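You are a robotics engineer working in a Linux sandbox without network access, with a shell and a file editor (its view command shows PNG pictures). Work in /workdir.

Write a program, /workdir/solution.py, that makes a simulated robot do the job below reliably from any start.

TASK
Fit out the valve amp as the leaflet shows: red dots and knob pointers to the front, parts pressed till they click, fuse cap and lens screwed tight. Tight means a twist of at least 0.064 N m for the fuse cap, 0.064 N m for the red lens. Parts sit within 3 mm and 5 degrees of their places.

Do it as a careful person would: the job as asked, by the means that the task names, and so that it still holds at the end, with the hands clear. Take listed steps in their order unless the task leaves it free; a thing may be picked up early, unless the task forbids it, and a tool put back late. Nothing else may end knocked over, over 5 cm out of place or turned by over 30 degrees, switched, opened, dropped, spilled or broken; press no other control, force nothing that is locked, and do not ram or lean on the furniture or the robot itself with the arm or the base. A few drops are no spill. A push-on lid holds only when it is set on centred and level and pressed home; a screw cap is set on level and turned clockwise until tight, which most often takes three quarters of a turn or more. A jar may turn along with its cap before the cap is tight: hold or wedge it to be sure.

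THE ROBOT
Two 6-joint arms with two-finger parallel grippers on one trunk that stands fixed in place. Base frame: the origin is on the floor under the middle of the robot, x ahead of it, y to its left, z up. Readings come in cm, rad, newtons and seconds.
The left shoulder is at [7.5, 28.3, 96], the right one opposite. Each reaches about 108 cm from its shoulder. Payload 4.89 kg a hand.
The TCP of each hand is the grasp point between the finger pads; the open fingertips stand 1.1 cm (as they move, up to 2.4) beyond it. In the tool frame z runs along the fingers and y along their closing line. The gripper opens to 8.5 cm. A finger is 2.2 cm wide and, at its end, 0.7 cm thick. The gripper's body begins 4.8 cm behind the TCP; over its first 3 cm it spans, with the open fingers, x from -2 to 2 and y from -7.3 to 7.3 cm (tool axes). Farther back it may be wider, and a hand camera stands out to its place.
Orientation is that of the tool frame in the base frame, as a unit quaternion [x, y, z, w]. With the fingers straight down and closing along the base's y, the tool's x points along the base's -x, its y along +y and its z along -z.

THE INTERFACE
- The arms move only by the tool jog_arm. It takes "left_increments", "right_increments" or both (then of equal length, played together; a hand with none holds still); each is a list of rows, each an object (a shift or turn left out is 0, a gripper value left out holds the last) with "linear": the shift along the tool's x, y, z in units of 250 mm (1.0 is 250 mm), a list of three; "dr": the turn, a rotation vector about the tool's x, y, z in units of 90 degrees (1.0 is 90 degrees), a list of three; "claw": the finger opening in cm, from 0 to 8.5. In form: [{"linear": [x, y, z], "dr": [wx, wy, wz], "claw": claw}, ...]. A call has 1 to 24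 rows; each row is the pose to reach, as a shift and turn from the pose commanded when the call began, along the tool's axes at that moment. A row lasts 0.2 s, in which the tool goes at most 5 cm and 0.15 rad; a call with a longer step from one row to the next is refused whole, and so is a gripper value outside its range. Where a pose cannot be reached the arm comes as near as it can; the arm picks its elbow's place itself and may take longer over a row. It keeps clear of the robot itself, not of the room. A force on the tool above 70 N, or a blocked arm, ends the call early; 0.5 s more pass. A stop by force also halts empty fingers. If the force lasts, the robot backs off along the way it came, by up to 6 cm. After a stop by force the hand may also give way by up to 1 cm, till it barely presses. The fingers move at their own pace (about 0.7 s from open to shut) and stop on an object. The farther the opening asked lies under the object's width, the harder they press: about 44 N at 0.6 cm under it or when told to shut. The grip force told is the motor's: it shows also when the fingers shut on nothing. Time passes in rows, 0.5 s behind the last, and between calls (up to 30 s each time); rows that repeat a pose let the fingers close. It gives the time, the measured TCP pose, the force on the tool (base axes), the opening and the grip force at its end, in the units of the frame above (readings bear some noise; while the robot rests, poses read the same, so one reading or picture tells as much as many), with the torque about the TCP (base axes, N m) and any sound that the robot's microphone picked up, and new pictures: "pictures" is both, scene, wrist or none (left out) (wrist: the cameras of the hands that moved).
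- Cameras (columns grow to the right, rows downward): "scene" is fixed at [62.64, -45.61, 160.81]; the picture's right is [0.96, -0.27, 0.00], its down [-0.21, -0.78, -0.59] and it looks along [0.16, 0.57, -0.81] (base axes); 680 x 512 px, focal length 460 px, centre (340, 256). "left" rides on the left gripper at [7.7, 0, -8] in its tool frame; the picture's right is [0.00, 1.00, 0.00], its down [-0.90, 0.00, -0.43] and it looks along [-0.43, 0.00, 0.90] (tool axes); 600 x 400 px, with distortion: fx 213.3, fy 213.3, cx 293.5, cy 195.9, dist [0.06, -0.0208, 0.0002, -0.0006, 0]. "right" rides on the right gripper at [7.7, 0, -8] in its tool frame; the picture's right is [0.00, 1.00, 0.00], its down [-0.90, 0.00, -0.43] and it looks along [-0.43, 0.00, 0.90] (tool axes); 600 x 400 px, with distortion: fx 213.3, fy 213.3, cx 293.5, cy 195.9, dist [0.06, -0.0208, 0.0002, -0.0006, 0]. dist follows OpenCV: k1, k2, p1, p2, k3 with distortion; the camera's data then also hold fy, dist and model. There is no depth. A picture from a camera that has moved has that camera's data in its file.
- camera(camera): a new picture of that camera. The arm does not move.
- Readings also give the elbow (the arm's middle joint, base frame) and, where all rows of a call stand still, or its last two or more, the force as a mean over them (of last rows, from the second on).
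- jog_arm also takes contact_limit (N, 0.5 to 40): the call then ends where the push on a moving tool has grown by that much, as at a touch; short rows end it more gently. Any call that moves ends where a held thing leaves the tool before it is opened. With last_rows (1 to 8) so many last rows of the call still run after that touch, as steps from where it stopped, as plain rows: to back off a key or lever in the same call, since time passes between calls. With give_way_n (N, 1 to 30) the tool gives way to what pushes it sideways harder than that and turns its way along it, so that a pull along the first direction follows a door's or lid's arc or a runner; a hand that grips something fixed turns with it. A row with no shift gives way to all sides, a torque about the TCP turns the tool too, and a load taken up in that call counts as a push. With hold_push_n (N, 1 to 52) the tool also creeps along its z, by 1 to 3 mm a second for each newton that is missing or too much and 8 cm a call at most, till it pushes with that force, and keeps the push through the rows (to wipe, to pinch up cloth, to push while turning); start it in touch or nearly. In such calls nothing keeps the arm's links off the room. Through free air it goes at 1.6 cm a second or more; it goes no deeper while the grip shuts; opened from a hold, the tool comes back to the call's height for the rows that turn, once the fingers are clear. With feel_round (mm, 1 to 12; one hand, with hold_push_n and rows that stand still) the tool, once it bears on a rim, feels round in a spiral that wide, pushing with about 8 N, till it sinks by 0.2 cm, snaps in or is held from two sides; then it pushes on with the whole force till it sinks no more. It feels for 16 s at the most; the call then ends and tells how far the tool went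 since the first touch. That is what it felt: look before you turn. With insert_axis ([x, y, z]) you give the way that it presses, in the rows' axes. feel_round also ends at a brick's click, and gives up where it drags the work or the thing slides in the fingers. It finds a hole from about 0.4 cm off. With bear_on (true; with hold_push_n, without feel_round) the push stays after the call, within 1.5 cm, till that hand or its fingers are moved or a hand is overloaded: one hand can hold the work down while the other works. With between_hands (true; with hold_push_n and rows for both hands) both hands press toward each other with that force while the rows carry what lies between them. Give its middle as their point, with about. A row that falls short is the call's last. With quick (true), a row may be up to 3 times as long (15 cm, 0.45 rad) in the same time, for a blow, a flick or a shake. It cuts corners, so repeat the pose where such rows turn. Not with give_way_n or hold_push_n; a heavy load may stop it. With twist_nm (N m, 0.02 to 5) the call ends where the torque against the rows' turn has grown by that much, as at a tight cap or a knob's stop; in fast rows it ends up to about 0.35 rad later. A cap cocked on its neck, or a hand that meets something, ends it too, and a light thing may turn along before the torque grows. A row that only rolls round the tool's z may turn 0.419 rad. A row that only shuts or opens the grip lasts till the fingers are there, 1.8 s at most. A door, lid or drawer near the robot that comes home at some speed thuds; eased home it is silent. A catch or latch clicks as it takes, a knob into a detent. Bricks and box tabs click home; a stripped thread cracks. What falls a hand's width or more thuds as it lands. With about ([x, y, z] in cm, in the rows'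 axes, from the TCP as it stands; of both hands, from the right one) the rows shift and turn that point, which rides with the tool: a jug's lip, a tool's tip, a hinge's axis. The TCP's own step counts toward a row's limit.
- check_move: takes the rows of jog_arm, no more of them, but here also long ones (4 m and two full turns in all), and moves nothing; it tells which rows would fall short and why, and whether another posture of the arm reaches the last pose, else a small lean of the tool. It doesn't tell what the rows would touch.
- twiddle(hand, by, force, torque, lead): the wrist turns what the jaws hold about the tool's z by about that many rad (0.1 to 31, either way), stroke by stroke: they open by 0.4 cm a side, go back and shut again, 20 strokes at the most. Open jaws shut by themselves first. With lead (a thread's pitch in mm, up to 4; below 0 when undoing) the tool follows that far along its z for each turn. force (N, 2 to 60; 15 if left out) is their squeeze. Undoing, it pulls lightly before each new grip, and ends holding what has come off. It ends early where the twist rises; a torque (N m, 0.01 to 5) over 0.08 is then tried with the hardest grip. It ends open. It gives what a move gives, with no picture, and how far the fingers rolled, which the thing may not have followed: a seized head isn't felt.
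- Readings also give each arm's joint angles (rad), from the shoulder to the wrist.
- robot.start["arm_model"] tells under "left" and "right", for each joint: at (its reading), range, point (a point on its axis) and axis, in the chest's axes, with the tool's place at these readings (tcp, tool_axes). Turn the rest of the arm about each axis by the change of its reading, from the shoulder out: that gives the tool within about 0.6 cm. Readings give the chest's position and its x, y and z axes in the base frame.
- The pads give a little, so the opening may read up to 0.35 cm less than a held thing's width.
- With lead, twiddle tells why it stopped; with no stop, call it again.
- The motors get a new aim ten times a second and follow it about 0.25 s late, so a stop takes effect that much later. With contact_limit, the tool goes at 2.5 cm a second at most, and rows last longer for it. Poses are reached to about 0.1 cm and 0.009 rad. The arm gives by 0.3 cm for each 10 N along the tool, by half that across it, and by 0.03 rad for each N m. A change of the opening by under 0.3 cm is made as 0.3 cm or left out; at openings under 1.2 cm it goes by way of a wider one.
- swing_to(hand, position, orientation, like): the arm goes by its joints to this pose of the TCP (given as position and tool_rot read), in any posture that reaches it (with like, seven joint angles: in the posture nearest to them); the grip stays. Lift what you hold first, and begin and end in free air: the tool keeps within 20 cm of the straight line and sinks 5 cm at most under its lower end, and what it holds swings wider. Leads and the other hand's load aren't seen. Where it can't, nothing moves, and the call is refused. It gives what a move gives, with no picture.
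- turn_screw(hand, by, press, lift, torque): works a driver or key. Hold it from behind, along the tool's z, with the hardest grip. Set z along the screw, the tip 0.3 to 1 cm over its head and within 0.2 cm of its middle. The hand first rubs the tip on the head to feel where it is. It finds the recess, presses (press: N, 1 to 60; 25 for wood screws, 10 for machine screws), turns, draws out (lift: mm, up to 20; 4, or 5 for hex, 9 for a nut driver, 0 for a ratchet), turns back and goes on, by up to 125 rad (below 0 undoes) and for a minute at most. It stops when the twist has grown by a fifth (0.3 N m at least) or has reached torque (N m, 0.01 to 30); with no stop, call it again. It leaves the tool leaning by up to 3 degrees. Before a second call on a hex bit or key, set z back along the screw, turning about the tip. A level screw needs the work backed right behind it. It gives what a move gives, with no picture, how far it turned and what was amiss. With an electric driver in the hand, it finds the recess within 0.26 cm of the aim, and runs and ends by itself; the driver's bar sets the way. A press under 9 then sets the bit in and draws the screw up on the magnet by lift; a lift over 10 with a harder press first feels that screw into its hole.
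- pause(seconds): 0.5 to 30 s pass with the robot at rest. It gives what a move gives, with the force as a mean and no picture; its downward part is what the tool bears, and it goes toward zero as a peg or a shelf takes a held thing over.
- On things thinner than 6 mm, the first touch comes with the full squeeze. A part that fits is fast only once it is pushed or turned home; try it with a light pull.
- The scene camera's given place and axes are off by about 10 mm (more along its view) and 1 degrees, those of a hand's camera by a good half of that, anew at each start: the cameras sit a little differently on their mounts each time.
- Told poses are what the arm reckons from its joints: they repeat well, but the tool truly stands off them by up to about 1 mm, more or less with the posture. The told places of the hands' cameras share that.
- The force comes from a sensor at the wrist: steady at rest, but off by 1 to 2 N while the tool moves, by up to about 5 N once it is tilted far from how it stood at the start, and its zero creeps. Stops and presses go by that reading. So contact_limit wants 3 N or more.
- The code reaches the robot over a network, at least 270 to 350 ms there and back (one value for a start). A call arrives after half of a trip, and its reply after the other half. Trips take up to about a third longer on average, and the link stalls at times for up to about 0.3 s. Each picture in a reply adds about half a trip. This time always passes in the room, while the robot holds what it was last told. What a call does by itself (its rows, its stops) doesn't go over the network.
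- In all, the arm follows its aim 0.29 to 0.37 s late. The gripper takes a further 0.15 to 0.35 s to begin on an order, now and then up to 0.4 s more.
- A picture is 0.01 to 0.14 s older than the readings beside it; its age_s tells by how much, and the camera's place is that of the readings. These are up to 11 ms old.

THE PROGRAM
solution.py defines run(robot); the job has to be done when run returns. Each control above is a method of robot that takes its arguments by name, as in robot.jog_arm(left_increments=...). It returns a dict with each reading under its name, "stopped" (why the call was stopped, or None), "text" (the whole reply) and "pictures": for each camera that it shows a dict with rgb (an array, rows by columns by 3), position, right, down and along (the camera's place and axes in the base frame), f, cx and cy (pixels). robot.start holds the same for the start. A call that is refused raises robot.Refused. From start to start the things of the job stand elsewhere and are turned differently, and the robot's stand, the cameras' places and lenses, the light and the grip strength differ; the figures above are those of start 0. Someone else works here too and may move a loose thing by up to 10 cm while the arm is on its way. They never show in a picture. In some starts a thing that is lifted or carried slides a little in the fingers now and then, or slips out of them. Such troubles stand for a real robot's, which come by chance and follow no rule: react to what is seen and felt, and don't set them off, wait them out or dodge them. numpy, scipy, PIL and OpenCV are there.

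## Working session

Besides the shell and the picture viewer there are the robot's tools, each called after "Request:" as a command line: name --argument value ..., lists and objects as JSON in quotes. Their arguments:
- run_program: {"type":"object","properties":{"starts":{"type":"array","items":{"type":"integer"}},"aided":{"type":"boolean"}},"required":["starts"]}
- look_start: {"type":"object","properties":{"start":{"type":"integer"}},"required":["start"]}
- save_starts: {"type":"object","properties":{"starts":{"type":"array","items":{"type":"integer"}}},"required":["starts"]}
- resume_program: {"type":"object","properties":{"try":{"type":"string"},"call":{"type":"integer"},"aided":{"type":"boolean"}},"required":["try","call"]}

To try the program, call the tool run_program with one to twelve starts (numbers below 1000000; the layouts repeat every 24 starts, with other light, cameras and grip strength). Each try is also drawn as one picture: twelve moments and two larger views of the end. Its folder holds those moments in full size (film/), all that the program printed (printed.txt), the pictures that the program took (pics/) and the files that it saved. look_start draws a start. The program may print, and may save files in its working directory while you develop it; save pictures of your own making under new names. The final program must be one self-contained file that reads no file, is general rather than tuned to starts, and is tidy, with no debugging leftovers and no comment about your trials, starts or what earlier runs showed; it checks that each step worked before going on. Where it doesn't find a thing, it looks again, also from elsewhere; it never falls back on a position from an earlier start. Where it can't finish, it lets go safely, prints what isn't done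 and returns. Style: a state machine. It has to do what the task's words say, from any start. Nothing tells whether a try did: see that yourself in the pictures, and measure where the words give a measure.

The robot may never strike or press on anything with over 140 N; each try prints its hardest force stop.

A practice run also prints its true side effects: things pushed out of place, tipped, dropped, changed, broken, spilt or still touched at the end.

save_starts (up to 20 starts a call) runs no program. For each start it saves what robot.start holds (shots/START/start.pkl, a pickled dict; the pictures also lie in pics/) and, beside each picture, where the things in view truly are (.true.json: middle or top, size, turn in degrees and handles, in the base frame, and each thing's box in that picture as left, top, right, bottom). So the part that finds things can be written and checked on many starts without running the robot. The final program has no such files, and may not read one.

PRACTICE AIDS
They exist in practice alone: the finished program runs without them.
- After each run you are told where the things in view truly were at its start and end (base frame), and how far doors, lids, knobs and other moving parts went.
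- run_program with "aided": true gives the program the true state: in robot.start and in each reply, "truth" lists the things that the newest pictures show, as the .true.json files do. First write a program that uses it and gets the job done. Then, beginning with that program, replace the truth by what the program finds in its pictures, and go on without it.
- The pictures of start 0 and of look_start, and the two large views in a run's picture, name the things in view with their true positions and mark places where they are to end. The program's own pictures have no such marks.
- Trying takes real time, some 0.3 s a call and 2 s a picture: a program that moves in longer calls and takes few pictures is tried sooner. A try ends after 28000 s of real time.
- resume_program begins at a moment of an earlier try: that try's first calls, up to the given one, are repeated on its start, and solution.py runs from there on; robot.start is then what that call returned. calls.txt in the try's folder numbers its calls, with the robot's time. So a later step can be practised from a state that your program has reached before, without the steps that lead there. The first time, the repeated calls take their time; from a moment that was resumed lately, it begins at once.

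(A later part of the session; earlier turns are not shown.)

```bash
cd /workdir && cat src/d_bench.py src/e_motion.py
```

```text
# ---------------------------------------------------------------- what is known of the bench

UPRIGHT, LYING, INVERTED, IN_HOLE = range(4)
CELL, CORNER, CELLS = 0.25, np.array([-26.0, -56.0]), (232, 464)
FAINT, PLAIN = 0.17, 0.34


@dataclass(eq=False)
class Part:
    """A part with its pose. `spot` tells how it rests (see `resting`), `merit` how well it was
    seen there, `marked` whether the pose's x axis is known to point at its dot or pointer, and
    `misses` how often a hand has failed to take it from there."""
    kind: Kind
    pose: np.ndarray
    spot: np.ndarray = None
    merit: float = 0.0
    marked: bool = False
    misses: int = 0

    @property
    def stance(self):
        return self.spot[3]

    @property
    def middle(self):
        return place(self.pose, [self.kind.height / 2 * UP])[0]

    @property
    def solid(self):
        return self.kind.solid.moved(self.pose)

    @property
    def balls(self):
        return place_balls(self.pose, self.kind.balls)

    def overlaps(self, other):
        depth = -min(clearance(self.balls, [other.solid]), clearance(other.balls, [self.solid]))
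        return depth > min(0.5, self.kind.radius)


@lru_cache(None)
def rest_map(radius, rolling):
    """How high a disc (or, if `rolling`, the lowest point of a ball) rests at each cell of the amp's frame."""
    if radius:
        cells = int(radius / CELL)
        away = CELL * np.hypot(*np.ogrid[-cells:cells + 1, -cells:cells + 1])
        bulge = (np.sqrt(np.maximum(radius ** 2 - away ** 2, 0)) - radius) * rolling
        return grey_dilation(rest_map(0, False), footprint=away <= radius, structure=bulge)
    points = vectors(*(CORNER[:, None, None] + CELL * np.indices(CELLS)), 0)
    heights = np.full(CELLS, TABLE, np.float32)
    for solid in AMP_SOLIDS + TRAY_SOLIDS:
        under = solid.distance(points + origin(solid.pose) * UP) <= 0
        heights[under] = np.maximum(heights[under], origin(solid.pose)[2] + solid.half[2])
    return heights


def level_at(points, radius=0, rolling=False):
    cells = np.clip((points[..., :2] - CORNER) / CELL, 0, np.array(CELLS) - 1)
    return sample(rest_map(radius, rolling), cells[..., ::-1])


def resting(kind, spots):
    """Poses, in the amp's frame, for spots: rows of x, y, heading, stance, extra height and extra pitch."""
    x, y, yaw, stance, rise, pitch = np.asarray(spots, float).T
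    centre, arm = vectors(x, y, 0), 0.3 * kind.height
    points = np.array([centre + offset * outward(yaw) for offset in (-arm, 0, arm)])
    rolled, below = level_at(points, kind.radius, True), level_at(centre)
    tail, middle, head = np.where(rolled > below + 2.5, below, rolled)
    slope = np.clip(np.degrees(np.arctan2(head - tail, 2 * arm)), -15, 15) * (middle < (head + tail) / 2 + 0.3)
    foot = level_at(centre + kind.radius * outward(yaw + 90)) if kind is CAGE else level_at(centre, 0.4)
    if kind.holes:
        foot[stance == IN_HOLE] = kind.holes[0][2]
    z = np.where(stance == LYING, np.maximum(middle, (head + tail) / 2) + kind.radius, foot + kind.height / 2)
    tip = np.select([stance == LYING, stance == INVERTED], [90 - slope, 180]) + pitch
    return shift(x, y, z + rise) @ turn("z", yaw) @ turn("y", tip) @ shift(z=-kind.height / 2)


def flipped(spot):
    """The same spot with the part's ends swapped."""
    x, y, yaw, stance, rise, pitch = spot
    if stance == LYING:
        return np.array([x, y, yaw + 180, stance, rise, -pitch])
    return np.array([x, y, yaw, {UPRIGHT: INVERTED, INVERTED: UPRIGHT, IN_HOLE: IN_HOLE}[stance], rise, pitch])


def oddness(spots):
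    """Loose parts are seldom on the amp or close behind it, where many edges look like theirs."""
    return 0.08 * ((np.abs(spots[..., 0] - 0.7) < 11.7) & (np.abs(spots[..., 1]) < 16.5))


def hole_spots(kind):
    return np.reshape([(x, y, 180, IN_HOLE, 0, 0) for x, y, _ in kind.holes], (-1, 6))


class Bench:
    """The amp, the leaflet and the parts, as far as they are known. Fitted parts are in the amp's frame."""

    def __init__(self):
        self.amp, self.leaflet, self.surveyed = None, None, False
        self.loose, self.fitted = [], []

    def solids(self, but=None):
        solids = [solid.moved(self.amp) for solid in AMP_SOLIDS + TRAY_SOLIDS + [part.solid for part in self.fitted]]
        return solids + [part.solid for part in self.loose if part is not but] + [self.leaflet] * bool(self.leaflet)

    def obstacles(self, but=None):
        guards = [WALL] + [LEAFLET_ZONE] * (not self.leaflet) + [CLUTTER_ZONE] * (not self.surveyed)
        return self.solids(but) + [solid.moved(self.amp) for solid in guards]

    def evidence(self, views, but=None):
        solids = self.solids(but)
        return [Evidence(view, solids) for view in views]

    def missing(self, kind):
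        return len(kind.seats) - sum(part.kind is kind for part in self.loose + self.fitted)

    def parts_at(self, kind, spots, merits=None):
        merits = np.zeros(len(spots)) if merits is None else merits
        return [Part(kind, *values) for values in zip(self.amp @ resting(kind, spots), spots, merits)]

    def seat(self, kind, place_on_amp):
        """The part as it is to sit, with its mark to the front."""
        return Part(kind, self.amp @ shift(*place_on_amp) @ turn("z", 90 if kind is CAGE else 180))

    def rise(self, part, but=None):
        """How far the part has to go straight up to be clear of what is around it."""
        rises = np.arange(12, 1.9, -0.25)
        room = clearance(place_balls(shift(z=rises) @ part.pose, part.kind.balls), self.solids(but))
        return rises[np.minimum.accumulate(room) > 0.9].min(initial=rises[0])

    def stands(self, kind, stance, but=None):
        """Free places on the tray or the amp where a part can be set down, the roomiest first."""
        others = [part.solid for part in self.loose if part is not but]
        if stance == UPRIGHT and kind.holes:
            holes = self.parts_at(kind, hole_spots(kind))
            return [part for part in holes if clearance(part.balls, others) > 0.4]
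        headings = (0, 90) if stance == LYING or kind is CAGE else (180,)
        spots = vectors(*grid(np.arange(-11, 11.1, 0.5), np.arange(-38, 39), headings), stance, 0, 0)
        balls = place_balls(resting(kind, spots), kind.balls)
        flat = level_at(balls, 0.5 if kind is CAGE else 0.9).max(1) < np.minimum(level_at(balls).min(1), 0) + 0.05
        spots, balls = spots[flat], balls[flat]
        balls[..., :3] = place(self.amp, balls[..., :3])
        room = np.minimum(clearance(balls, others, 4), clearance(balls + [0, 0, 4, 0], self.solids(but), 4))
        chosen = []
        for i in np.argsort(0.02 * spots[:, 0] - room):
            alike = spots[chosen][spots[chosen, 2] == spots[i, 2]]
            if room[i] > 1.2 and not (length(alike[:, :2] - spots[i, :2]) < 7).any():
                chosen.append(i)
        spots = spots[chosen[:12]]
        return self.parts_at(kind, np.r_[spots, spots + [0, 0, 180, 0, 0, 0]] if stance == LYING else spots)

    def find_leaflet(self, views):
        def poses(rows):
            return self.amp @ shift(rows[:, 0], rows[:, 1], TABLE) @ turn("z", 90 + rows[:, 2]) @ turn("x", rows[:, 3])

        evidence = self.evidence(views)
        rows = vectors(*grid(np.arange(13, 32), np.arange(-12, 16), np.arange(-24, 25, 3)), 30)
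        rows = rows[np.argsort(-judge(LEAFLET, poses(rows), evidence, 4))[:10]]
        rows, merits = climb(lambda rows: judge(LEAFLET, poses(rows), evidence, 2), rows, [0.5, 0.5, 1.5, 2])
        if merits.max() > PLAIN:
            self.leaflet = box((-21.3, 21.3), (-2, 0.3), (0, 30)).moved(poses(rows)[merits.argmax()])

    def likely_spots(self, kind, evidence, near):
        """A grid of ways that the part may stand or lie, where the pictures show its colour and some edge."""
        step = float(np.clip(0.45 * kind.radius, 0.25, 1))
        x, y = grid(np.arange(-22, 27, step), np.arange(-52, 59, step))
        floor = place(self.amp, vectors(x, y, TABLE + 3))
        wanted = np.ones(len(x), bool)
        if self.leaflet:
            along, ahead, _ = place(inverse(self.leaflet.pose), floor).T
            wanted = (ahead > 2) | (np.abs(along) > 22)
        if near is not None:
            wanted &= length((floor - near)[:, :2]) < 14
        x, y = x[wanted], y[wanted]
        paints = set(kind.look.table[1]) - set(EDGES)
        ways = [(UPRIGHT, range(0, 180, 10))] if kind is CAGE else [
            (UPRIGHT, [0]), (INVERTED, [0]), (LYING, range(0, 360, 15 if kind.height > 3 else 30))]
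        spots = [hole_spots(kind)]
        for stance, headings in ways:
            middles = place(self.amp @ resting(kind, vectors(x, y, 0, stance, 0, 0)), [kind.height / 2 * UP])[:, 0]
            votes = np.zeros((3, len(x)))
            for one in evidence:
                pixels = one.view.project(middles)
                colour = np.max([sample(one.view.map(paint, 1.5), pixels) for paint in paints], 0)
                votes += np.array([np.ones(len(x)), colour, sample(one.view.busy, pixels)]) * (
                    one.shows(middles, pixels) / length(middles - one.view.eye) ** 2)
            likely = np.flatnonzero((votes[1] > -0.25 * votes[0]) & (votes[2] > 0.3 * votes[0]))
            index, yaw = grid(likely, headings)
            spots.append(vectors(x[index.astype(int)], y[index.astype(int)], yaw, stance, 0, 0))
        return np.concatenate(spots)

    def refine(self, kind, spots, evidence):
        """Let the spots move to where the pictures fit best; gives parts, best first."""
        lying = spots[:, 3] == LYING
        swings = (lying | (kind is CAGE)) * 18 / max(kind.height, 2)
        free = vectors(0.25, 0.25, swings, 0, 0.08 * lying + 0.03, 0.7 * swings * lying)[:, None]
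        free *= np.clip(kind.radius, 0.6, 1.3) * np.where(spots[:, 3] == IN_HOLE, 0.4, 1)[:, None, None]

        def merit(rows, blur):
            doubt = 0.03 * (rows[:, 4] / 0.3) ** 2 + 0.02 * (rows[:, 5] / 8) ** 2
            return judge(kind, self.amp @ resting(kind, rows), evidence, blur) - np.minimum(doubt, 0.03 + 0.15 * doubt)

        spots = climb(lambda rows: merit(rows, 1.5), spots, 1.2 * free, 3, 24)[0]
        spots, merits = climb(lambda rows: merit(rows, 0), spots, 0.4 * free, 4, 32)
        return sorted(self.parts_at(kind, spots, merits), key=lambda part: -part.merit)

    def search(self, kind, views, near=None):
        """Places where a part of this kind may be, best first: in its holes, then anywhere or near a point."""
        evidence = self.evidence(views)
        if kind.holes:
            yield from (part for part in self.refine(kind, hole_spots(kind), evidence) if part.merit > FAINT)
        spots = self.likely_spots(kind, evidence, near)
        if not len(spots):
            return
        for stride, keep in ((5, 3000), (1, 600)):
            merits = judge(kind, self.amp @ resting(kind, spots), evidence, 2.5, stride)
            spots = spots[np.argsort(oddness(spots) - merits)[:keep]]
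        chosen = spots[:1]
        for spot in spots:
            alike = chosen[(chosen[:, 3] == spot[3]) & (np.abs(wrap(chosen[:, 2] - spot[2])) < 50)]
            if len(chosen) < 36 and not (length(alike[:, :2] - spot[:2]) < kind.radius).any():
                chosen = np.r_[chosen, [spot]]
        parts = [part for part in self.refine(kind, chosen, evidence) if part.merit > FAINT]
        for view in views:
            view.maps.clear()
        yield from sorted(parts, key=lambda part: oddness(part.spot) - part.merit)

    def polish(self, part, views):
        """The part as these views show it at about its spot, whichever way round that is."""
        kind, evidence = part.kind, self.evidence(views, part)
        along = np.r_[outward(part.spot[2])[:2], 0, 0, 0, 0] * (part.stance == LYING) * min(0.1 * kind.height, 0.7)
        spots = np.array([part.spot + step * along for step in (-2, -1, 0, 0, 1, 2)])
        ways = [self.refine(kind, spots, evidence)[0]]
        if part.stance != IN_HOLE and kind not in (CAGE, FUSE):
            ways += self.refine(kind, np.array([flipped(spot) for spot in spots]), evidence)[:1]
        return max(ways, key=lambda way: way.merit + (0.3 * bore_shows(kind, way.pose, evidence) if kind.bore else 0))

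    def vanished(self, views):
        """The loose parts that these views should show well, but don't."""
        gone = []
        for part in self.loose:
            close = [view for view in views if length(view.eye - part.middle) < 30]
            balls = part.balls[:, :3]
            evidence = [one for one in self.evidence(close, part) if one.shows(balls + 0.3 * UP).mean() > 0.6]
            if len(evidence) > 1 and part.kind is not FUSE and judge(part.kind, part.pose[None], evidence, 1.5)[0] < 0.08:
                gone.append(part)
        return gone


# ---------------------------------------------------------------- moving the arms

class Setback(Exception):
    """A step did not work; the state machine decides how to go on."""


class Rig:
    """The robot with its newest readings, and what each hand holds."""

    def __init__(self, robot, bench):
        self.robot, self.bench, self.readings = robot, bench, dict(robot.start)
        self.cameras = {name: Camera() for name in ("scene", *SIDE)}
        self.held, self.parked, self.clicked = dict.fromkeys(SIDE), set(), False

    def tool(self, hand):
        return pose_of(Rotation.from_quat(self.readings[hand + "_tool_rot"]).as_matrix(),
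                       self.readings[hand + "_position"])

    def gap(self, hand):
        return round(float(np.clip(self.readings[hand + "_finger_gap"], 0, WIDE_OPEN)), 1)

    def force(self, hand):
        return np.array(self.readings[hand + "_wrist_force"])

    def call(self, control, **arguments):
        try:
            reply = getattr(self.robot, control)(**arguments)
        except self.robot.Refused as refusal:
            raise Setback(f"{control} was refused: {refusal}")
        self.readings.update(reply)
        self.clicked |= "snap" in str(reply.get("heard"))
        return reply

    def view(self, name, picture=None):
        picture = picture or self.call("camera", camera=name)["pictures"][name]
        screens = [solid.moved(self.tool(hand)) for hand in SIDE for solid in gripper_solids(self.gap(hand))]
        return View(picture, self.cameras[name], screens, self.tool(name) if name in SIDE else None)

    def jog(self, hand, poses, claw=None, **options):
        """Go through these tool poses, a row each, till a call is stopped."""
        for first in range(0, len(poses), 24):
            steps = inverse(self.tool(hand)) @ poses[first:first + 24]
            turns = Rotation.from_matrix(steps[:, :3, :3]).as_rotvec()
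            rows = [{"linear": (origin(step) / 25).tolist(), "dr": (by / (np.pi / 2)).tolist()}
                    for step, by in zip(steps, turns)]
            if claw is not None:
                rows = [dict(row, claw=float(claw)) for row in rows]
            reply = self.call("jog_arm", **{hand + "_increments": rows}, **options)
            if reply["stopped"]:
                break
        return reply

    def grip(self, hand, claw):
        return self.call("jog_arm", **{hand + "_increments": [{"claw": float(claw)}]})

    def follow(self, hand, path, step, claw=None, **options):
        """Follow a finely drawn path, easing in and out, at `step` cm a row."""
        change = inverse(path[:-1]) @ path[1:]
        turns = Rotation.from_matrix(change[:, :3, :3]).magnitude()
        progress = np.r_[0, np.cumsum(np.maximum(length(origin(change)) / step, turns / 0.125))]
        total = progress[-1]
        rows = int(total + 1.5) + 1
        pace = np.minimum(np.minimum(np.arange(1, rows + 1), np.arange(rows, 0, -1)), 2)
        at = np.interp(np.cumsum(pace) / pace.sum() * total, progress, np.arange(len(path)))
        below = np.minimum(at.astype(int), len(change) - 1)
        poses = path[below] @ part_way(change[below], at - below)
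        return self.jog(hand, poses, claw, **options)

    def slide(self, hand, goal, step=1.0, claw=None, **options):
        """Go straight to the goal."""
        start = self.tool(hand)
        return self.follow(hand, start @ part_way(inverse(start) @ goal, np.linspace(0, 1, 9)), step, claw, **options)

    def settle(self, hand, goal):
        for _ in range(2):
            miss = inverse(self.tool(hand)) @ goal
            if length(origin(miss)) < 0.04 and Rotation.from_matrix(miss[:3, :3]).magnitude() < 0.004:
                return
            self.slide(hand, goal)

    def balls(self, hand, gap=None):
        """Balls that cover the gripper and what it holds, in the tool's frame."""
        balls, held = gripper_balls(self.gap(hand) if gap is None else gap), self.held[hand]
        return np.concatenate([balls, place_balls(held.pose, held.kind.balls)]) if held else balls

    def body(self, hand):
        """Balls that cover a whole arm where it is now."""
        tool = self.tool(hand)
        return np.concatenate([place_balls(tool, self.balls(hand)), arm_at(hand, posture_for(hand, tool)[0])[1]])

    def route(self, hand, goal, claw=None):
        """The shortest of a family of arches to the goal that keeps clear of everything."""
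        start, end = posture_for(hand, np.array([self.tool(hand), goal]))[0]
        balls = self.balls(hand) if claw is None else np.concatenate([self.balls(hand), gripper_balls(claw)])
        solids, other = self.bench.obstacles(), self.body(OTHER[hand])
        t = np.linspace(0, 1, 41)[:, None]
        blend = t ** 3 * (10 - 15 * t + 6 * t * t)
        best = (-np.inf, None)
        arches = sorted(product((0, 3, 6, 10, 15, 21, 28), (0, 6, 14, 24)), key=lambda arch: arch[0] + 1.5 * arch[1])
        for lift, back in [(None, 0), *arches]:
            postures = start + blend * (end - start)
            if lift is not None:
                top = max(start[2], end[2]) + lift
                postures[:, 2] += (1 - t[:, 0] ** 5 - (1 - t[:, 0]) ** 5) * (top - postures[:, 2])
                postures[:, 1] -= back * np.sin(np.pi * t[:, 0]) ** 2
            limit = max(REACH - 1.5, length(start[1:3]), length(end[1:3]))
            postures[:, 1] = np.clip(postures[:, 1], 22, np.sqrt(limit ** 2 - postures[:, 2] ** 2))
            path, arm = arm_at(hand, postures)
            moving = np.concatenate([place_balls(path, balls), arm], 1)
            room = np.minimum(clearance(moving, solids), gap_between(moving, other) - 1)
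            gone = np.r_[0, np.cumsum(length(np.diff(origin(path), axis=0)))]
            wanted = np.minimum(np.minimum(room[0] + 0.2 * gone, room[-1] + 0.2 * (gone[-1] - gone)) - 0.15, 2.2)
            best = max(best, ((room - wanted).min(), path), key=lambda option: option[0])
            if best[0] >= 0:
                break
        if best[0] < -0.7:
            raise Setback(f"no clear way for the {hand} arm")
        return best[1]

    def travel(self, hand, goal, claw=None):
        """Go to the goal through free air, with the other arm out of the way."""
        self.park(OTHER[hand])
        self.parked.discard(hand)
        self.fly(hand, goal, claw)

    def fly(self, hand, goal, claw=None):
        cramped = claw and clearance(place_balls(self.tool(hand), gripper_balls(claw)), self.bench.obstacles()) < 1
        path = self.route(hand, goal, None if cramped else claw)
        reply = self.follow(hand, path, 2.6 if self.held[hand] else 4.0, None if cramped else claw)
        if reply["stopped"] or length(origin(self.tool(hand)) - origin(goal)) > 1.5:
            raise Setback(f"the {hand} arm did not get through: {reply['stopped']}")
        if cramped:
            self.grip(hand, claw)

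    def park(self, hand):
        """Draw the arm back, out of the other's way."""
        if hand in self.parked:
            return
        middle = heading(origin(self.bench.amp) - shoulder(hand))
        swing, far, high = grid(np.arange(-10, 61, 10), (42, 50), (104, 112))
        tools = (shift(*shoulder(hand)[:2], high) @ turn("z", middle + SIDE[hand] * swing) @ shift(far)
                 @ turn("z", 180) @ POINTING_DOWN)
        posture, slack = posture_for(hand, tools)
        moving = np.concatenate([place_balls(tools, self.balls(hand)), arm_at(hand, posture)[1]], 1)
        room = clearance(moving, self.bench.obstacles(), cap=5)
        self.fly(hand, tools[np.argmax(10 * room + np.minimum(slack, 5) - 0.2 * np.abs(swing - 50) - 0.1 * (far + high))])
        self.parked.add(hand)

    def viewpoints(self, hand, target, toward, distance, roll=None):
        """Tool poses, best first, whose camera sees the target from about `toward` and `distance`."""
        count = 2500
        spread = RANDOM.uniform(0, 1, (count, 1)) ** 2
        ways = unit(unit(toward) + 0.7 * spread * RANDOM.normal(size=(count, 3)))
        far = distance * (1 + 1.2 * spread[:, 0] * RANDOM.uniform(0, 1, count))
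        sight = turn("y", -RANDOM.uniform(12, 28, count)) @ turn("x", RANDOM.uniform(-10, 10, count))
        tools = aimed(target + ways * far[:, None], -ways, RANDOM.normal(size=(count, 3)))
        tools = tools @ inverse(sight) @ shift(*-CAMERA_IN_TOOL)
        posture, slack = posture_for(hand, tools)
        now = posture_for(hand, self.tool(hand))[0]
        cost = (angle(ways, toward) / 12 + 5 * np.log(far / distance) + angle(axis_of(tools, "z"), -UP) / 50
                + 0.5 * np.abs(posture - now)[:, 3:].sum(1))
        if roll is not None:
            cost += angle(axis_of(tools, "x")[:, :2], roll[:2]) / 20
        solids = self.bench.obstacles()
        for solid in self.bench.solids():
            cost += 4 * (solid.depth(target, ways.astype(np.float32)) < far)
        best = np.flatnonzero(slack > 1.5)
        best = best[np.argsort(cost[best])[:400]]
        moving = np.concatenate([place_balls(tools[best], self.balls(hand, WIDE_OPEN)),
                                 arm_at(hand, posture[best])[1]], 1)
        high = (moving[..., 2] - moving[..., 3]).min(1) > PLATE_HEIGHT + TABLE + 7
        return tools[best[high & (clearance(moving, solids) > 1.5) & (gap_between(moving, self.body(OTHER[hand])) > 3)]]

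    def look(self, hand, target, toward, distance, roll=None):
        """A picture of the target, or None if the hand can't get one."""
        self.park(OTHER[hand])
        for tool in self.viewpoints(hand, target, toward, distance, roll)[:3]:
            try:
                self.route(hand, tool, WIDE_OPEN)
            except Setback:
                continue
            self.travel(hand, tool, WIDE_OPEN)
            return self.still_view(hand)

    def still_view(self, hand):
        self.call("jog_arm", **{hand + "_increments": [{}]})
        return self.view(hand)

    def lower(self, hand, depth):
        """Go straight down till something is touched, or by this depth."""
        return self.slide(hand, shift(z=-depth) @ self.tool(hand), 0.5, contact_limit=4.5)

    def feel_round(self, hand):
        """Feel round for the hole under a light push; tells whether the part sank into it."""
        down = -UP @ self.tool(hand)[:3, :3]
        slant = {"insert_axis": down.tolist()} if down[2] < 0.995 else {}
        return self.call("jog_arm", **{hand + "_increments": [{}] * 8}, hold_push_n=8, feel_round=4, **slant)["stopped"]

    def nudge(self, hand, way):
        """Move the arm's aim by this vector, whether or not the tool can follow."""
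        way = way @ self.tool(hand)[:3, :3] / 25
        return self.call("jog_arm", **{hand + "_increments": [{"linear": (way * min(i / 3, 1)).tolist()} for i in range(1, 6)]})

    def press(self, hand, force, travel):
        """Press straight down, harder and harder, till there is a click, or this force or travel; then ease off."""
        start, depth = origin(self.tool(hand)), 0.0
        while not self.clicked and depth < 5 and start[2] - self.tool(hand)[2, 3] < travel:
            missing = force - self.force(hand)[2]
            if missing < 2:
                break
            step = float(np.clip(0.04 * missing, 0.1, 0.35))
            if self.nudge(hand, -step * UP)["stopped"]:
                return
            depth += step
        self.nudge(hand, origin(self.tool(hand)) - (start - depth * UP))

    def twist(self, hand):
        """The torque against a clockwise turn, as a mean of the last reading and a new one."""
        last = self.readings[hand + "_moment"][2]
        return (last + self.call("pause", seconds=0.5)[hand + "_moment"][2]) / 2

    def is_hemmed_in(self, hand):
        """Whether the held part, lifted a little, meets a wall on either side."""
        across, pushes = axis_of(self.tool(hand), "y"), []
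        for way in (0.2 * UP, 0.35 * across, -0.7 * across, 0.35 * across - 0.2 * UP):
            self.nudge(hand, way)
            pushes.append(dot(self.force(hand), across))
        return min(pushes[0] - pushes[1], pushes[2] - pushes[0]) > 2


def part_way(step, share):
    """A share of a step: its shift along a straight line, its turn about a fixed axis."""
    turns = Rotation.from_matrix(step[..., :3, :3]).as_rotvec()
    return pose_of(spin(turns * share[:, None])[:, :3, :3], origin(step) * share[:, None])
```

```bash
cd /workdir && cat src/f_planning.py
```

```text
# ---------------------------------------------------------------- planning grasps

BACK_OFF, SET_DOWN_COST = 5.0, 3.0


@dataclass
class Plan:
    """One move of a part: `grasp` is the tool's pose in the part's frame, `target` where the part goes,
    and `width` what the fingers are to close on."""
    cost: float
    hand: str = None
    grasp: np.ndarray = None
    target: Part = None
    width: float = None


@lru_cache(None)
def turns_of(kind):
    """The angles about its axis at which a part can be gripped: the cage and a knob only by their flats."""
    return np.arange(0, 360, 180) if kind is CAGE else np.arange(15, 360, 30) if kind is KNOB else np.arange(0, 360, 15)


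@lru_cache(None)
def grips_of(kind):
    """The ways to pinch a part across its axis: tool poses by grip and turn, and each grip's tilt and cost."""
    tilts = [0, 180] + [sign * tilt for sign in (-1, 1) for tilt in (15, 30, 38, 45, 53, 60, 75, 90, 105, 120, 135)]
    heights = np.linspace(kind.body[0] + 0.25, kind.body[1] - 0.25, int(np.clip(np.ptp(kind.body) / 0.6, 3, 7)))
    offsets = np.linspace(-6, 6, 7) if kind is CAGE else [0]
    tilt, height, bite, offset = grid(tilts, heights, (0.25, 0.6, 1.0, 1.4), offsets)
    tip = fingertip(kind.width)
    grips = shift(offset, 0, height) @ turn("y", tilt) @ POINTING_DOWN @ shift(z=bite - tip)
    axis = vectors(offset[:, None], 0, np.linspace(*kind.body, 60))
    x, _, z = np.moveaxis((axis - origin(grips)[:, None]) @ grips[:, :3, :3], -1, 0)
    touching = (np.abs(x) < 1.05) & (z < tip - 0.1) & (z > tip - 3.6)
    contact = touching.mean(1) * np.ptp(kind.body)
    room = clearance(place_balls(grips, gripper_balls(kind.width + 0.8)), [kind.solid])
    good = (contact > min(1.0, 0.5 * np.ptp(kind.body))) & (room > 0.3)
    cost = np.maximum(2.4 - contact, 0) + 0.12 * np.abs(offset) + 0.15 / bite
    return turn("z", turns_of(kind)) @ grips[good, None], tilt[good], cost[good]


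class Planner:
    """Chooses hands, grasps and, where a part can't go to its seat in one move, places to set it down."""

    def __init__(self, bench):
        self.bench, self.hands, self.boldness = bench, list(SIDE), 0.0

    def strain(self, hand, gap, tools, rise, solids, least=0.08):
        """How awkward it is to come to, and go from, each of these tool poses; infinite where it can't be done."""
        cost = np.full(tools.shape[:-2], np.inf)
        lean = angle(axis_of(tools, "z"), -UP)
        these = np.flatnonzero(lean < 63)
        tools = tools.reshape(-1, 4, 4)[these]
        postures, slack = posture_for(hand, np.array([tools, tools @ shift(z=-BACK_OFF), shift(z=rise) @ tools]))
        slack, balls = slack.min(0), gripper_balls(gap)
        good = np.flatnonzero(slack > 0.7)
        close = clearance(place_balls(tools[good], balls), solids, 1) - least
        good, close = good[close > 0], close[close > 0]
        ways = [shift(z=up) @ tools[good] for up in np.arange(0.8, rise, 1.6)]
        ways += [tools[good] @ shift(z=-back) for back in (1.5, 3.2, BACK_OFF)]
        room = clearance(place_balls(np.array(ways), balls), solids, 1).min(0)
        room = np.minimum(room, clearance(arm_at(hand, postures[0, good])[1], solids, 2) - 1) - least
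        cost.flat[these[good]] = np.where(room > 0, (lean.flat[these[good]] / 30) ** 2 + 1.5 / slack[good]
                                          + 0.15 / (close + 0.08) + 0.3 / (np.abs(room) + 0.08), np.inf)
        return cost

    def strains(self, part, but, wanted=None):
        """The strain by hand, grip and turn for a part that rests, or is to rest, like this."""
        grasps, _, base = grips_of(part.kind)
        solids, rise = self.bench.obstacles(but), self.bench.rise(part, but)
        costs = np.full((len(self.hands),) + grasps.shape[:2], np.inf)
        for i, hand in enumerate(self.hands):
            these = np.s_[:] if wanted is None else wanted[i]
            costs[i, these] = self.strain(hand, part.kind.width + 0.6, part.pose @ grasps[these], rise, solids)
        return costs + base[:, None] / 2 + self.boldness * RANDOM.uniform(size=costs.shape)

    def at_seat(self, seat, but):
        """Strains at the seat, for grips that can press or screw and that show the hand's camera the mark."""
        kind, tilt = seat.kind, grips_of(seat.kind)[1]
        steep = np.abs(tilt) <= (0 if kind in SCREWED else 45)
        costs = self.strains(seat, but, [steep] * len(self.hands)) + (tilt[:, None] / 30) ** 2
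        if kind.mark:
            away = np.abs(wrap(turns_of(kind)))
            costs += np.where(away <= (15 if kind is KNOB else 30), (away / 20) ** 2, np.inf) + 1.0 * (tilt[:, None] < 0)
        return costs

    def move(self, part, source, target, there, same_turn=False):
        """The cheapest move to the target; the part is turned about its axis as suits the arm, unless `same_turn`."""
        kind = part.kind
        costs = source + (there if same_turn else there.min(2, keepdims=True))
        hand, grip, start = np.unravel_index(costs.argmin(), costs.shape)
        turned = turns_of(kind)[start if same_turn else there[hand, grip].argmin()] - turns_of(kind)[start]
        target = replace(target, pose=target.pose @ turn("z", turned))
        return Plan(costs.min(), self.hands[hand], grips_of(kind)[0][grip, start], target, kind.width)

    def plan(self, part, seat):
        """The first move of the cheapest way to bring the part to its seat."""
        kind = part.kind
        source, onward = self.strains(part, part), self.at_seat(seat, part)
        best = self.move(part, source, seat, onward, True) if part.marked else (
            Plan(np.inf) if kind.mark else self.move(part, source, seat, onward))
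        onward = onward.min(2)
        for moves, stance in enumerate((UPRIGHT,) if kind is CAGE else (UPRIGHT, LYING, LYING), 1):
            if best.cost < (moves + 1) * SET_DOWN_COST or np.isinf(source.min()):
                break
            wanted = np.isfinite(source.min(2)) | np.isfinite(onward) | (stance == UPRIGHT)
            nearer = onward
            for stand in self.bench.stands(kind, stance, part):
                there = self.strains(stand, part, wanted)
                there += (there.min(2) + onward).min() + SET_DOWN_COST + stand_cost(stand)
                nearer = np.minimum(nearer, there.min(2))
                option = self.move(part, source, stand, there, part.marked and stance == UPRIGHT)
                if option.cost < best.cost and length(stand.middle - part.middle) + abs(stand.stance - part.stance) > 1:
                    best = option
            onward = nearer
        return best

    def rescue(self, part):
        """A move that frees a part from a tight place, by a grip with little room or from end to end."""
        kind, solids, rise = part.kind, self.bench.obstacles(part), self.bench.rise(part, part)

        def across(rows):
            return (turn("z", 180 * rows[:, 0]) @ shift(z=np.mean(kind.body) + rows[:, 1] * np.ptp(kind.body) / 2)
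                    @ turn("y", 150 * rows[:, 2]) @ POINTING_DOWN @ shift(z=0.65 + 0.35 * rows[:, 3] - fingertip(kind.width)))

        def endwise(rows):
            return (shift(z=kind.height / 2) @ turn("z", 180 * rows[:, 0]) @ turn("x", 90)
                    @ turn("z", 180 * (rows[:, 2] > 0)) @ turn("y", 90)
                    @ shift(0.25 * kind.radius * rows[:, 1], 0, 0.5 + 0.4 * rows[:, 3] - fingertip(kind.height)))

        best, flat_ended = Plan(np.inf), kind.body == (0, kind.height)
        for hand, (grasps, width) in product(self.hands, [(across, kind.width)] + [(endwise, kind.height)] * flat_ended):
            def merit(rows):
                rows = np.clip(rows, -1, 1)
                return 0.5 * rows[:, 3] - self.strain(hand, width + 0.5, part.pose @ grasps(rows), rise, solids, -0.15)

            rows = RANDOM.uniform(-1, 1, (60000, 4))
            rows, merits = climb(merit, rows[np.argsort(-merit(rows))[:6]], 0.05)
            if -merits.max() < best.cost:
                grasp = grasps(np.clip(rows, -1, 1))[merits.argmax()]
                plan = self.put_aside(hand, Part(kind, inverse(grasp)), width, part)
                best = min(best, replace(plan, cost=plan.cost / 2 - merits.max()), key=lambda plan: plan.cost)
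        return best

    def put_aside(self, hand, held, width, but=None):
        """The easiest place to set down a part as the hand holds it."""
        kind, grasp, best = held.kind, inverse(held.pose), Plan(np.inf)
        for stance in (UPRIGHT,) if kind is CAGE else (UPRIGHT, LYING):
            for stand in self.bench.stands(kind, stance, but):
                if but and length(stand.middle - but.middle) < 2:
                    continue
                poses = stand.pose @ turn("z", np.arange(0, 360, 180 if kind is CAGE else 10))
                costs = self.strain(hand, width + 0.6, poses @ grasp, self.bench.rise(stand, but), self.bench.obstacles(but))
                costs += stance * SET_DOWN_COST + stand_cost(stand) + self.boldness * RANDOM.uniform()
                if costs.min() < best.cost:
                    best = Plan(costs.min(), hand, grasp, replace(stand, pose=poses[costs.argmin()]), width)
        return best

    def free_rolls(self, hand, tool, gap):
        """How far, back and forth, the tool can roll where it is."""
        rolls = np.arange(-102, 103, 3)
        tools = tool @ turn("z", rolls)
        room = clearance(place_balls(shift(z=0.2) @ tools, gripper_balls(gap)), self.bench.obstacles())
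        blocked = rolls[(posture_for(hand, tools)[1] < 0.7) | (room < 0.35)]
        first, last = blocked[blocked < 0].max(initial=-99) + 3, blocked[blocked > 0].min(initial=99) - 3
        spare = max(last - first - 100, 0) / (last - first + 1e-9)
        return first * (1 - spare), last * (1 - spare)

    def opening(self, width, tool, but=None):
        """How far to open the fingers around a part: they stay as far from other things as from it."""
        for margin in (0.9, 0.7, 0.55, 0.42):
            balls = place_balls(shift(z=margin) @ tool, gripper_balls(width + 2 * margin))
            if clearance(balls, self.bench.obstacles(but)) > 0.7 * margin:
                return width + 2 * margin
        return width + 0.55


def stand_cost(stand):
    """A part that is set down up on the amp could fall off it."""
    return 0.3 * max(stand.pose[2, 3] - PLATE_HEIGHT + 3, 0) * (stand.kind is not CAGE)
```

```bash
cd /workdir && sed -n 1,260p src/g_fitter.py
```

```text
# ---------------------------------------------------------------- the job

# A look is a point on the bench, the way from it to the camera (both in the amp's frame) and the distance.
DOT_LOOKS = [((0, 4, 0), (-0.5, 0.1, 1), 24), ((0, 4, 0), (-0.3, 0.55, 1), 20), ((0, 4, 0), (-0.45, -0.35, 1), 20),
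             ((0, -2, 0), (-0.2, 0, 1), 18), ((0, 7, 0), (-0.7, 0, 1), 18)]
DOT_ROLLS = (0, -75, 75, 40, -40)
BENCH_LOOKS = [((0, 30, -4), (-0.8, -0.1, 1), 27), ((2, 30, -4), (0, 0, 1), 28), ((2, 44, -5), (-0.1, -0.2, 1), 27),
               ((-4, 44, -5), (-0.6, 0, 1), 27), ((-14, 28, -5), (-0.3, 0, 1), 27),
               ((0, -26, -4), (-0.8, 0.1, 1), 27), ((0, -26, -4), (0, 0, 1), 28), ((12, -26, -5), (-0.3, 0.2, 1), 27),
               ((12, -34, -5), (-0.3, -0.5, 1), 27), ((-6, -40, -5), (-0.3, -0.2, 1), 27)]
SETBACKS_PER_PART, CLEAR_MARK, TIGHT = 10, 0.13, 0.064


@dataclass
class Strokes:
    """The hand's strokes at a screwed part: from the roll `first` to `last` about the tool's pose `centre`."""
    centre: np.ndarray
    first: float
    last: float
    turned: float = 0.0

    def at(self, roll):
        return self.centre @ turn("z", roll)

    def roll(self, tool):
        return heading(axis_of(inverse(self.centre) @ tool, "x"))

    def follow(self, start, tool, force):
        """Count a stroke, and move the centre towards the thread's axis by how the stroke pulled the tool aside."""
        stroke = self.roll(tool) - start
        self.turned += stroke
        if stroke > 30:
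            pull = (origin(tool) - origin(self.centre) + 0.01 * force) * [1, 1, 0]
            self.centre = shift(*0.25 * (pull - np.cross(UP, pull) / np.tan(np.radians(stroke / 2)))) @ self.centre


class Fitter:
    """The state machine: each state is a method that does one step, checks it and returns the next state."""

    def __init__(self, robot):
        self.bench = Bench()
        self.rig, self.planner = Rig(robot, self.bench), Planner(self.bench)
        self.jobs = [(kind, seat) for kind in ORDER for seat in kind.seats]
        self.start_views = [self.rig.view(name, picture) for name, picture in robot.start["pictures"].items()]
        self.views, self.wrong_amps, self.mistaken = [], [], []
        self.hand = self.part = self.plan = self.last_seen = self.sightings = self.as_gripped = self.strokes = None
        self.setbacks = self.searches = self.moves = 0

    def run(self):
        state = self.find_amp
        while state:
            try:
                state = state()
            except Setback as setback:
                print(f"{state.__name__}: {setback}")
                self.setbacks, self.moves = self.setbacks + 1, 0
                self.planner.boldness = 0.7 * self.setbacks
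                state = self.recover if self.setbacks < SETBACKS_PER_PART else self.give_up

    @property
    def seat(self):
        return self.bench.seat(*self.jobs[0])

    @property
    def held(self):
        """The held part in the base frame."""
        held = self.rig.held[self.hand]
        return replace(held, pose=self.rig.tool(self.hand) @ held.pose)

    def nearest_hand(self, point):
        return min(self.planner.hands, key=lambda hand: length(point - shoulder(hand)))

    def look_at_bench(self, hand, point, way, distance, roll=0):
        amp = self.bench.amp
        return self.rig.look(hand, place(amp, [point])[0], amp[:3, :3] @ way, distance,
                             axis_of(amp @ turn("z", 180 + roll), "x"))

    # ------------------------------------------------------------ states: finding things

    def find_amp(self):
        """Find the amp, and calibrate both hands' cameras on its red dots."""
        bench, sightings, hands = self.bench, [], []
        bench.amp = guess_amp(self.start_views, self.wrong_amps)
        if bench.amp is None:
            return self.give_up
        for hand in sorted(SIDE, key=lambda hand: length(origin(bench.amp) - shoulder(hand))):
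            found = []
            for (point, way, distance), roll in zip(DOT_LOOKS, DOT_ROLLS):
                view = len(found) < 3 and self.look_at_bench(
                    hand, point, np.multiply(way, [1, SIDE[hand], 1]), distance, roll * SIDE[hand])
                dots, pixels = match_dots(view, bench.amp, bench.solids(), 4.5) if view else ([], [])
                if len(dots) >= 5:
                    found.append((view, dots, pixels))
                    bench.amp = adjust(bench.amp, sightings + found, [self.rig.cameras[name] for name in hands + [hand]])
            if len(found) >= 2:
                sightings, hands = sightings + found, hands + [hand]
                self.rig.cameras[hand].grey = tray_grey([view for view, _, _ in found], bench.amp, bench.solids())
        if not hands:
            self.wrong_amps.append(bench.amp)
            self.start_views = [self.rig.view("scene"), *self.start_views]
            raise Setback("the amp is not where it seemed to be")
        self.planner.hands, self.sightings = hands, sightings
        return self.survey

    def survey(self):
        """Look over the whole bench, each time from somewhat different places."""
        bench, views = self.bench, []
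        looks = [(self.nearest_hand(place(bench.amp, [point])[0]), point, way, distance)
                 for point, way, distance in BENCH_LOOKS]
        for hand, point, way, distance in sorted(looks, key=lambda look: look[0] in self.rig.parked):
            other = min(self.searches, 1) * RANDOM.normal(size=(2, 3)) * [1, 1, 0]
            views.append(self.look_at_bench(hand, point + 5 * other[0], way + 0.3 * other[1], distance))
        self.views, self.last_seen, self.mistaken = [view for view in views if view], None, []
        if self.sightings:
            self.views += [view for view, _, _ in self.sightings]
            sightings = [(view, *match_dots(view, bench.amp, bench.solids(), 0.6)) for view in self.views]
            bench.amp = adjust(bench.amp, [one for one in sightings if len(one[1]) >= 3],
                               [self.rig.cameras[hand] for hand in self.planner.hands])
            for view in self.views:
                view.relocate()
            self.sightings = None
        if not bench.leaflet:
            bench.find_leaflet(self.views)
        return self.take_stock

    def look_around(self):
        """Look, from several sides, around the place where a part was last seen."""
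        middle = place(inverse(self.bench.amp), [self.last_seen])[0] * [1, 1, 0] + [0, 0, FOAM]
        hand, ways = self.nearest_hand(self.last_seen), outward(np.array([180, 100, 260, 0]) + RANDOM.uniform(-30, 30))
        views = [self.look_at_bench(hand, middle + 3 * way, 0.45 * way + UP, 24) for way in ways]
        self.views, self.mistaken = [view for view in views if view], []
        return self.take_stock

    def take_stock(self):
        """Find every part that is still to be fitted, and look closely at the doubtful ones."""
        bench, doubtful = self.bench, []
        for kind in [kind for kind in PLAINEST_FIRST if bench.missing(kind)]:
            for part in bench.search(kind, self.views, self.last_seen):
                if not any(part.overlaps(other) for other in bench.loose + [p for p in self.mistaken if p.kind is kind]):
                    bench.loose.append(bench.polish(part, self.views))
                    if part.stance != IN_HOLE and part.merit < PLAIN:
                        doubtful.append(bench.loose[-1])
                if not bench.missing(kind):
                    break
        if not any(map(bench.missing, ORDER)):
            bench.surveyed = True
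        mistaken = [part for part in sorted(doubtful, key=lambda part: part.middle[1])
                    if not self.examine(self.nearest_hand(part.middle), part)]
        self.mistaken += mistaken
        if mistaken and len(self.mistaken) < 6:
            return self.take_stock
        if not any(map(bench.missing, ORDER)):
            self.searches = 0
            return self.choose
        self.searches += 1
        if self.searches <= 3:
            return self.look_around if self.last_seen is not None and self.searches == 1 else self.survey
        bench.surveyed, self.searches = True, 0
        if bench.missing(self.jobs[0][0]) == sum(kind is self.jobs[0][0] for kind, _ in self.jobs):
            raise Setback(f"can't find a {self.jobs[0][0].name}")
        return self.choose

    def examine(self, hand, part):
        """Take close pictures of a part and fit it anew. Gives the pictures, or none if the part isn't there."""
        kind, lying = part.kind, part.stance == LYING
        front = heading(shoulder(hand) - part.middle)
        if lying:
            along = heading(axis_of(part.pose, "z"))
            sides = [along + np.clip(wrap(front - along), -25, 25), front,
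                     along + 180 + np.clip(wrap(front - along - 180), -25, 25)]
        else:
            front = heading(-axis_of(self.bench.amp, "x"))
            sides = [front - 40, front + 40]
        views = []
        for side in sides + [front, front - 90, front + 90]:
            if len(views) < len(sides):
                way = (0.3 if side == front else 0.8) * outward(side) + UP
                views += filter(None, [self.rig.look(hand, part.middle, way, 13 + 0.8 * kind.height)])
        if not views:
            raise Setback(f"can't get a look at the {kind.name}")
        found = self.bench.polish(part, views)
        if found.merit < FAINT:
            self.bench.loose.remove(part)
            return []
        part.pose, part.spot, part.merit, part.marked = found.pose, found.spot, found.merit, False
        return views

    def read_mark(self, hand, part, views):
        """Find the dot or pointer of a standing part, going round it if need be."""
        front = heading(-axis_of(self.bench.amp, "x"))
        for side in (0, 100, -100, 160, -160, None):
            degrees, clarity = find_mark(part.kind, part.pose, self.bench.evidence(views, part))
            if clarity > (0.3 if part.kind in (SMALL_VALVE, KNOB) else 0.18) or side is None:
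                break
            views += filter(None, [self.rig.look(hand, part.middle, outward(front + side) + UP, 16)])
        if clarity < 0.06:
            raise Setback(f"can't see the mark on the {part.kind.name}")
        part.pose, part.marked = part.pose @ turn("z", degrees), True

    # ------------------------------------------------------------ states: moving a part

    def choose(self):
        """Choose the part, of the kind that is next, which is the easiest to pick up."""
        if not self.jobs:
            return self.finish
        parts = [part for part in self.bench.loose if part.kind is self.jobs[0][0]]
        if not parts:
            return self.survey
        strains = {part: self.planner.strains(part, part) for part in parts}
        self.part = self.part if self.part in parts and not self.setbacks else min(parts, key=lambda p: strains[p].min())
        direct = strains[self.part].min(2) + np.minimum(self.planner.at_seat(self.seat, self.part).min(2), 6)
        self.hand = self.planner.hands[direct.min(1).argmin()] if np.isfinite(direct.min()) else self.nearest_hand(
            self.part.middle)
        return self.inspect

    def inspect(self):
        """Look closely at the part and at what lies around it, and plan its move."""
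        part = self.part
        views = self.examine(self.hand, part)
        if not views:
            return self.lose(part)
        for other in self.bench.vanished(views):
            if other is not part and not self.examine(self.hand, other):
                return self.lose(other)
        if part.kind.mark and part.stance in (UPRIGHT, IN_HOLE):
            self.read_mark(self.hand, part, views)
        self.plan = self.planner.plan(part, self.seat)
        if np.isinf(self.plan.cost) or (part.misses % 3 == 2 and part.stance == LYING):
            self.plan = min(self.plan, self.planner.rescue(part), key=lambda plan: plan.cost)
        self.moves += 1
        if np.isinf(self.plan.cost) or self.moves > 8:
            raise Setback(f"no way to move the {part.kind.name}")
        self.hand, self.views = self.plan.hand, views
        return self.pick

    def lose(self, part):
        """A part is not where it was: look for it."""
        print(f"the {part.kind.name} is no longer where it was")
        self.bench.loose = [other for other in self.bench.loose if other is not part]
        self.last_seen, self.searches = part.middle, 0
        return self.look_around

    def pick(self):
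        rig, hand, part, plan = self.rig, self.hand, self.part, self.plan
        tool = part.pose @ plan.grasp
        opening = self.planner.opening(plan.width, tool, part)
        part.misses += 1
        rig.travel(hand, tool @ shift(z=-BACK_OFF), opening)
        evidence = self.bench.evidence([rig.still_view(hand)], part)
        if evidence[0].shows(part.balls[:, :3]).mean() > 0.5 and judge(part.kind, part.pose[None], evidence, 1.5)[0] < 0.05:
            raise Setback(f"the {part.kind.name} does not show at its place")
        reply = rig.slide(hand, tool, 0.5, contact_limit=7)
        short = length(origin(rig.tool(hand)) - origin(tool))
        if short < 0.35:
            if not reply["stopped"]:
                rig.settle(hand, tool)
            rig.grip(hand, max(plan.width - 0.8, 0))
            if abs(rig.readings[hand + "_finger_gap"] - plan.width) < 0.3 + 0.04 * plan.width:
```

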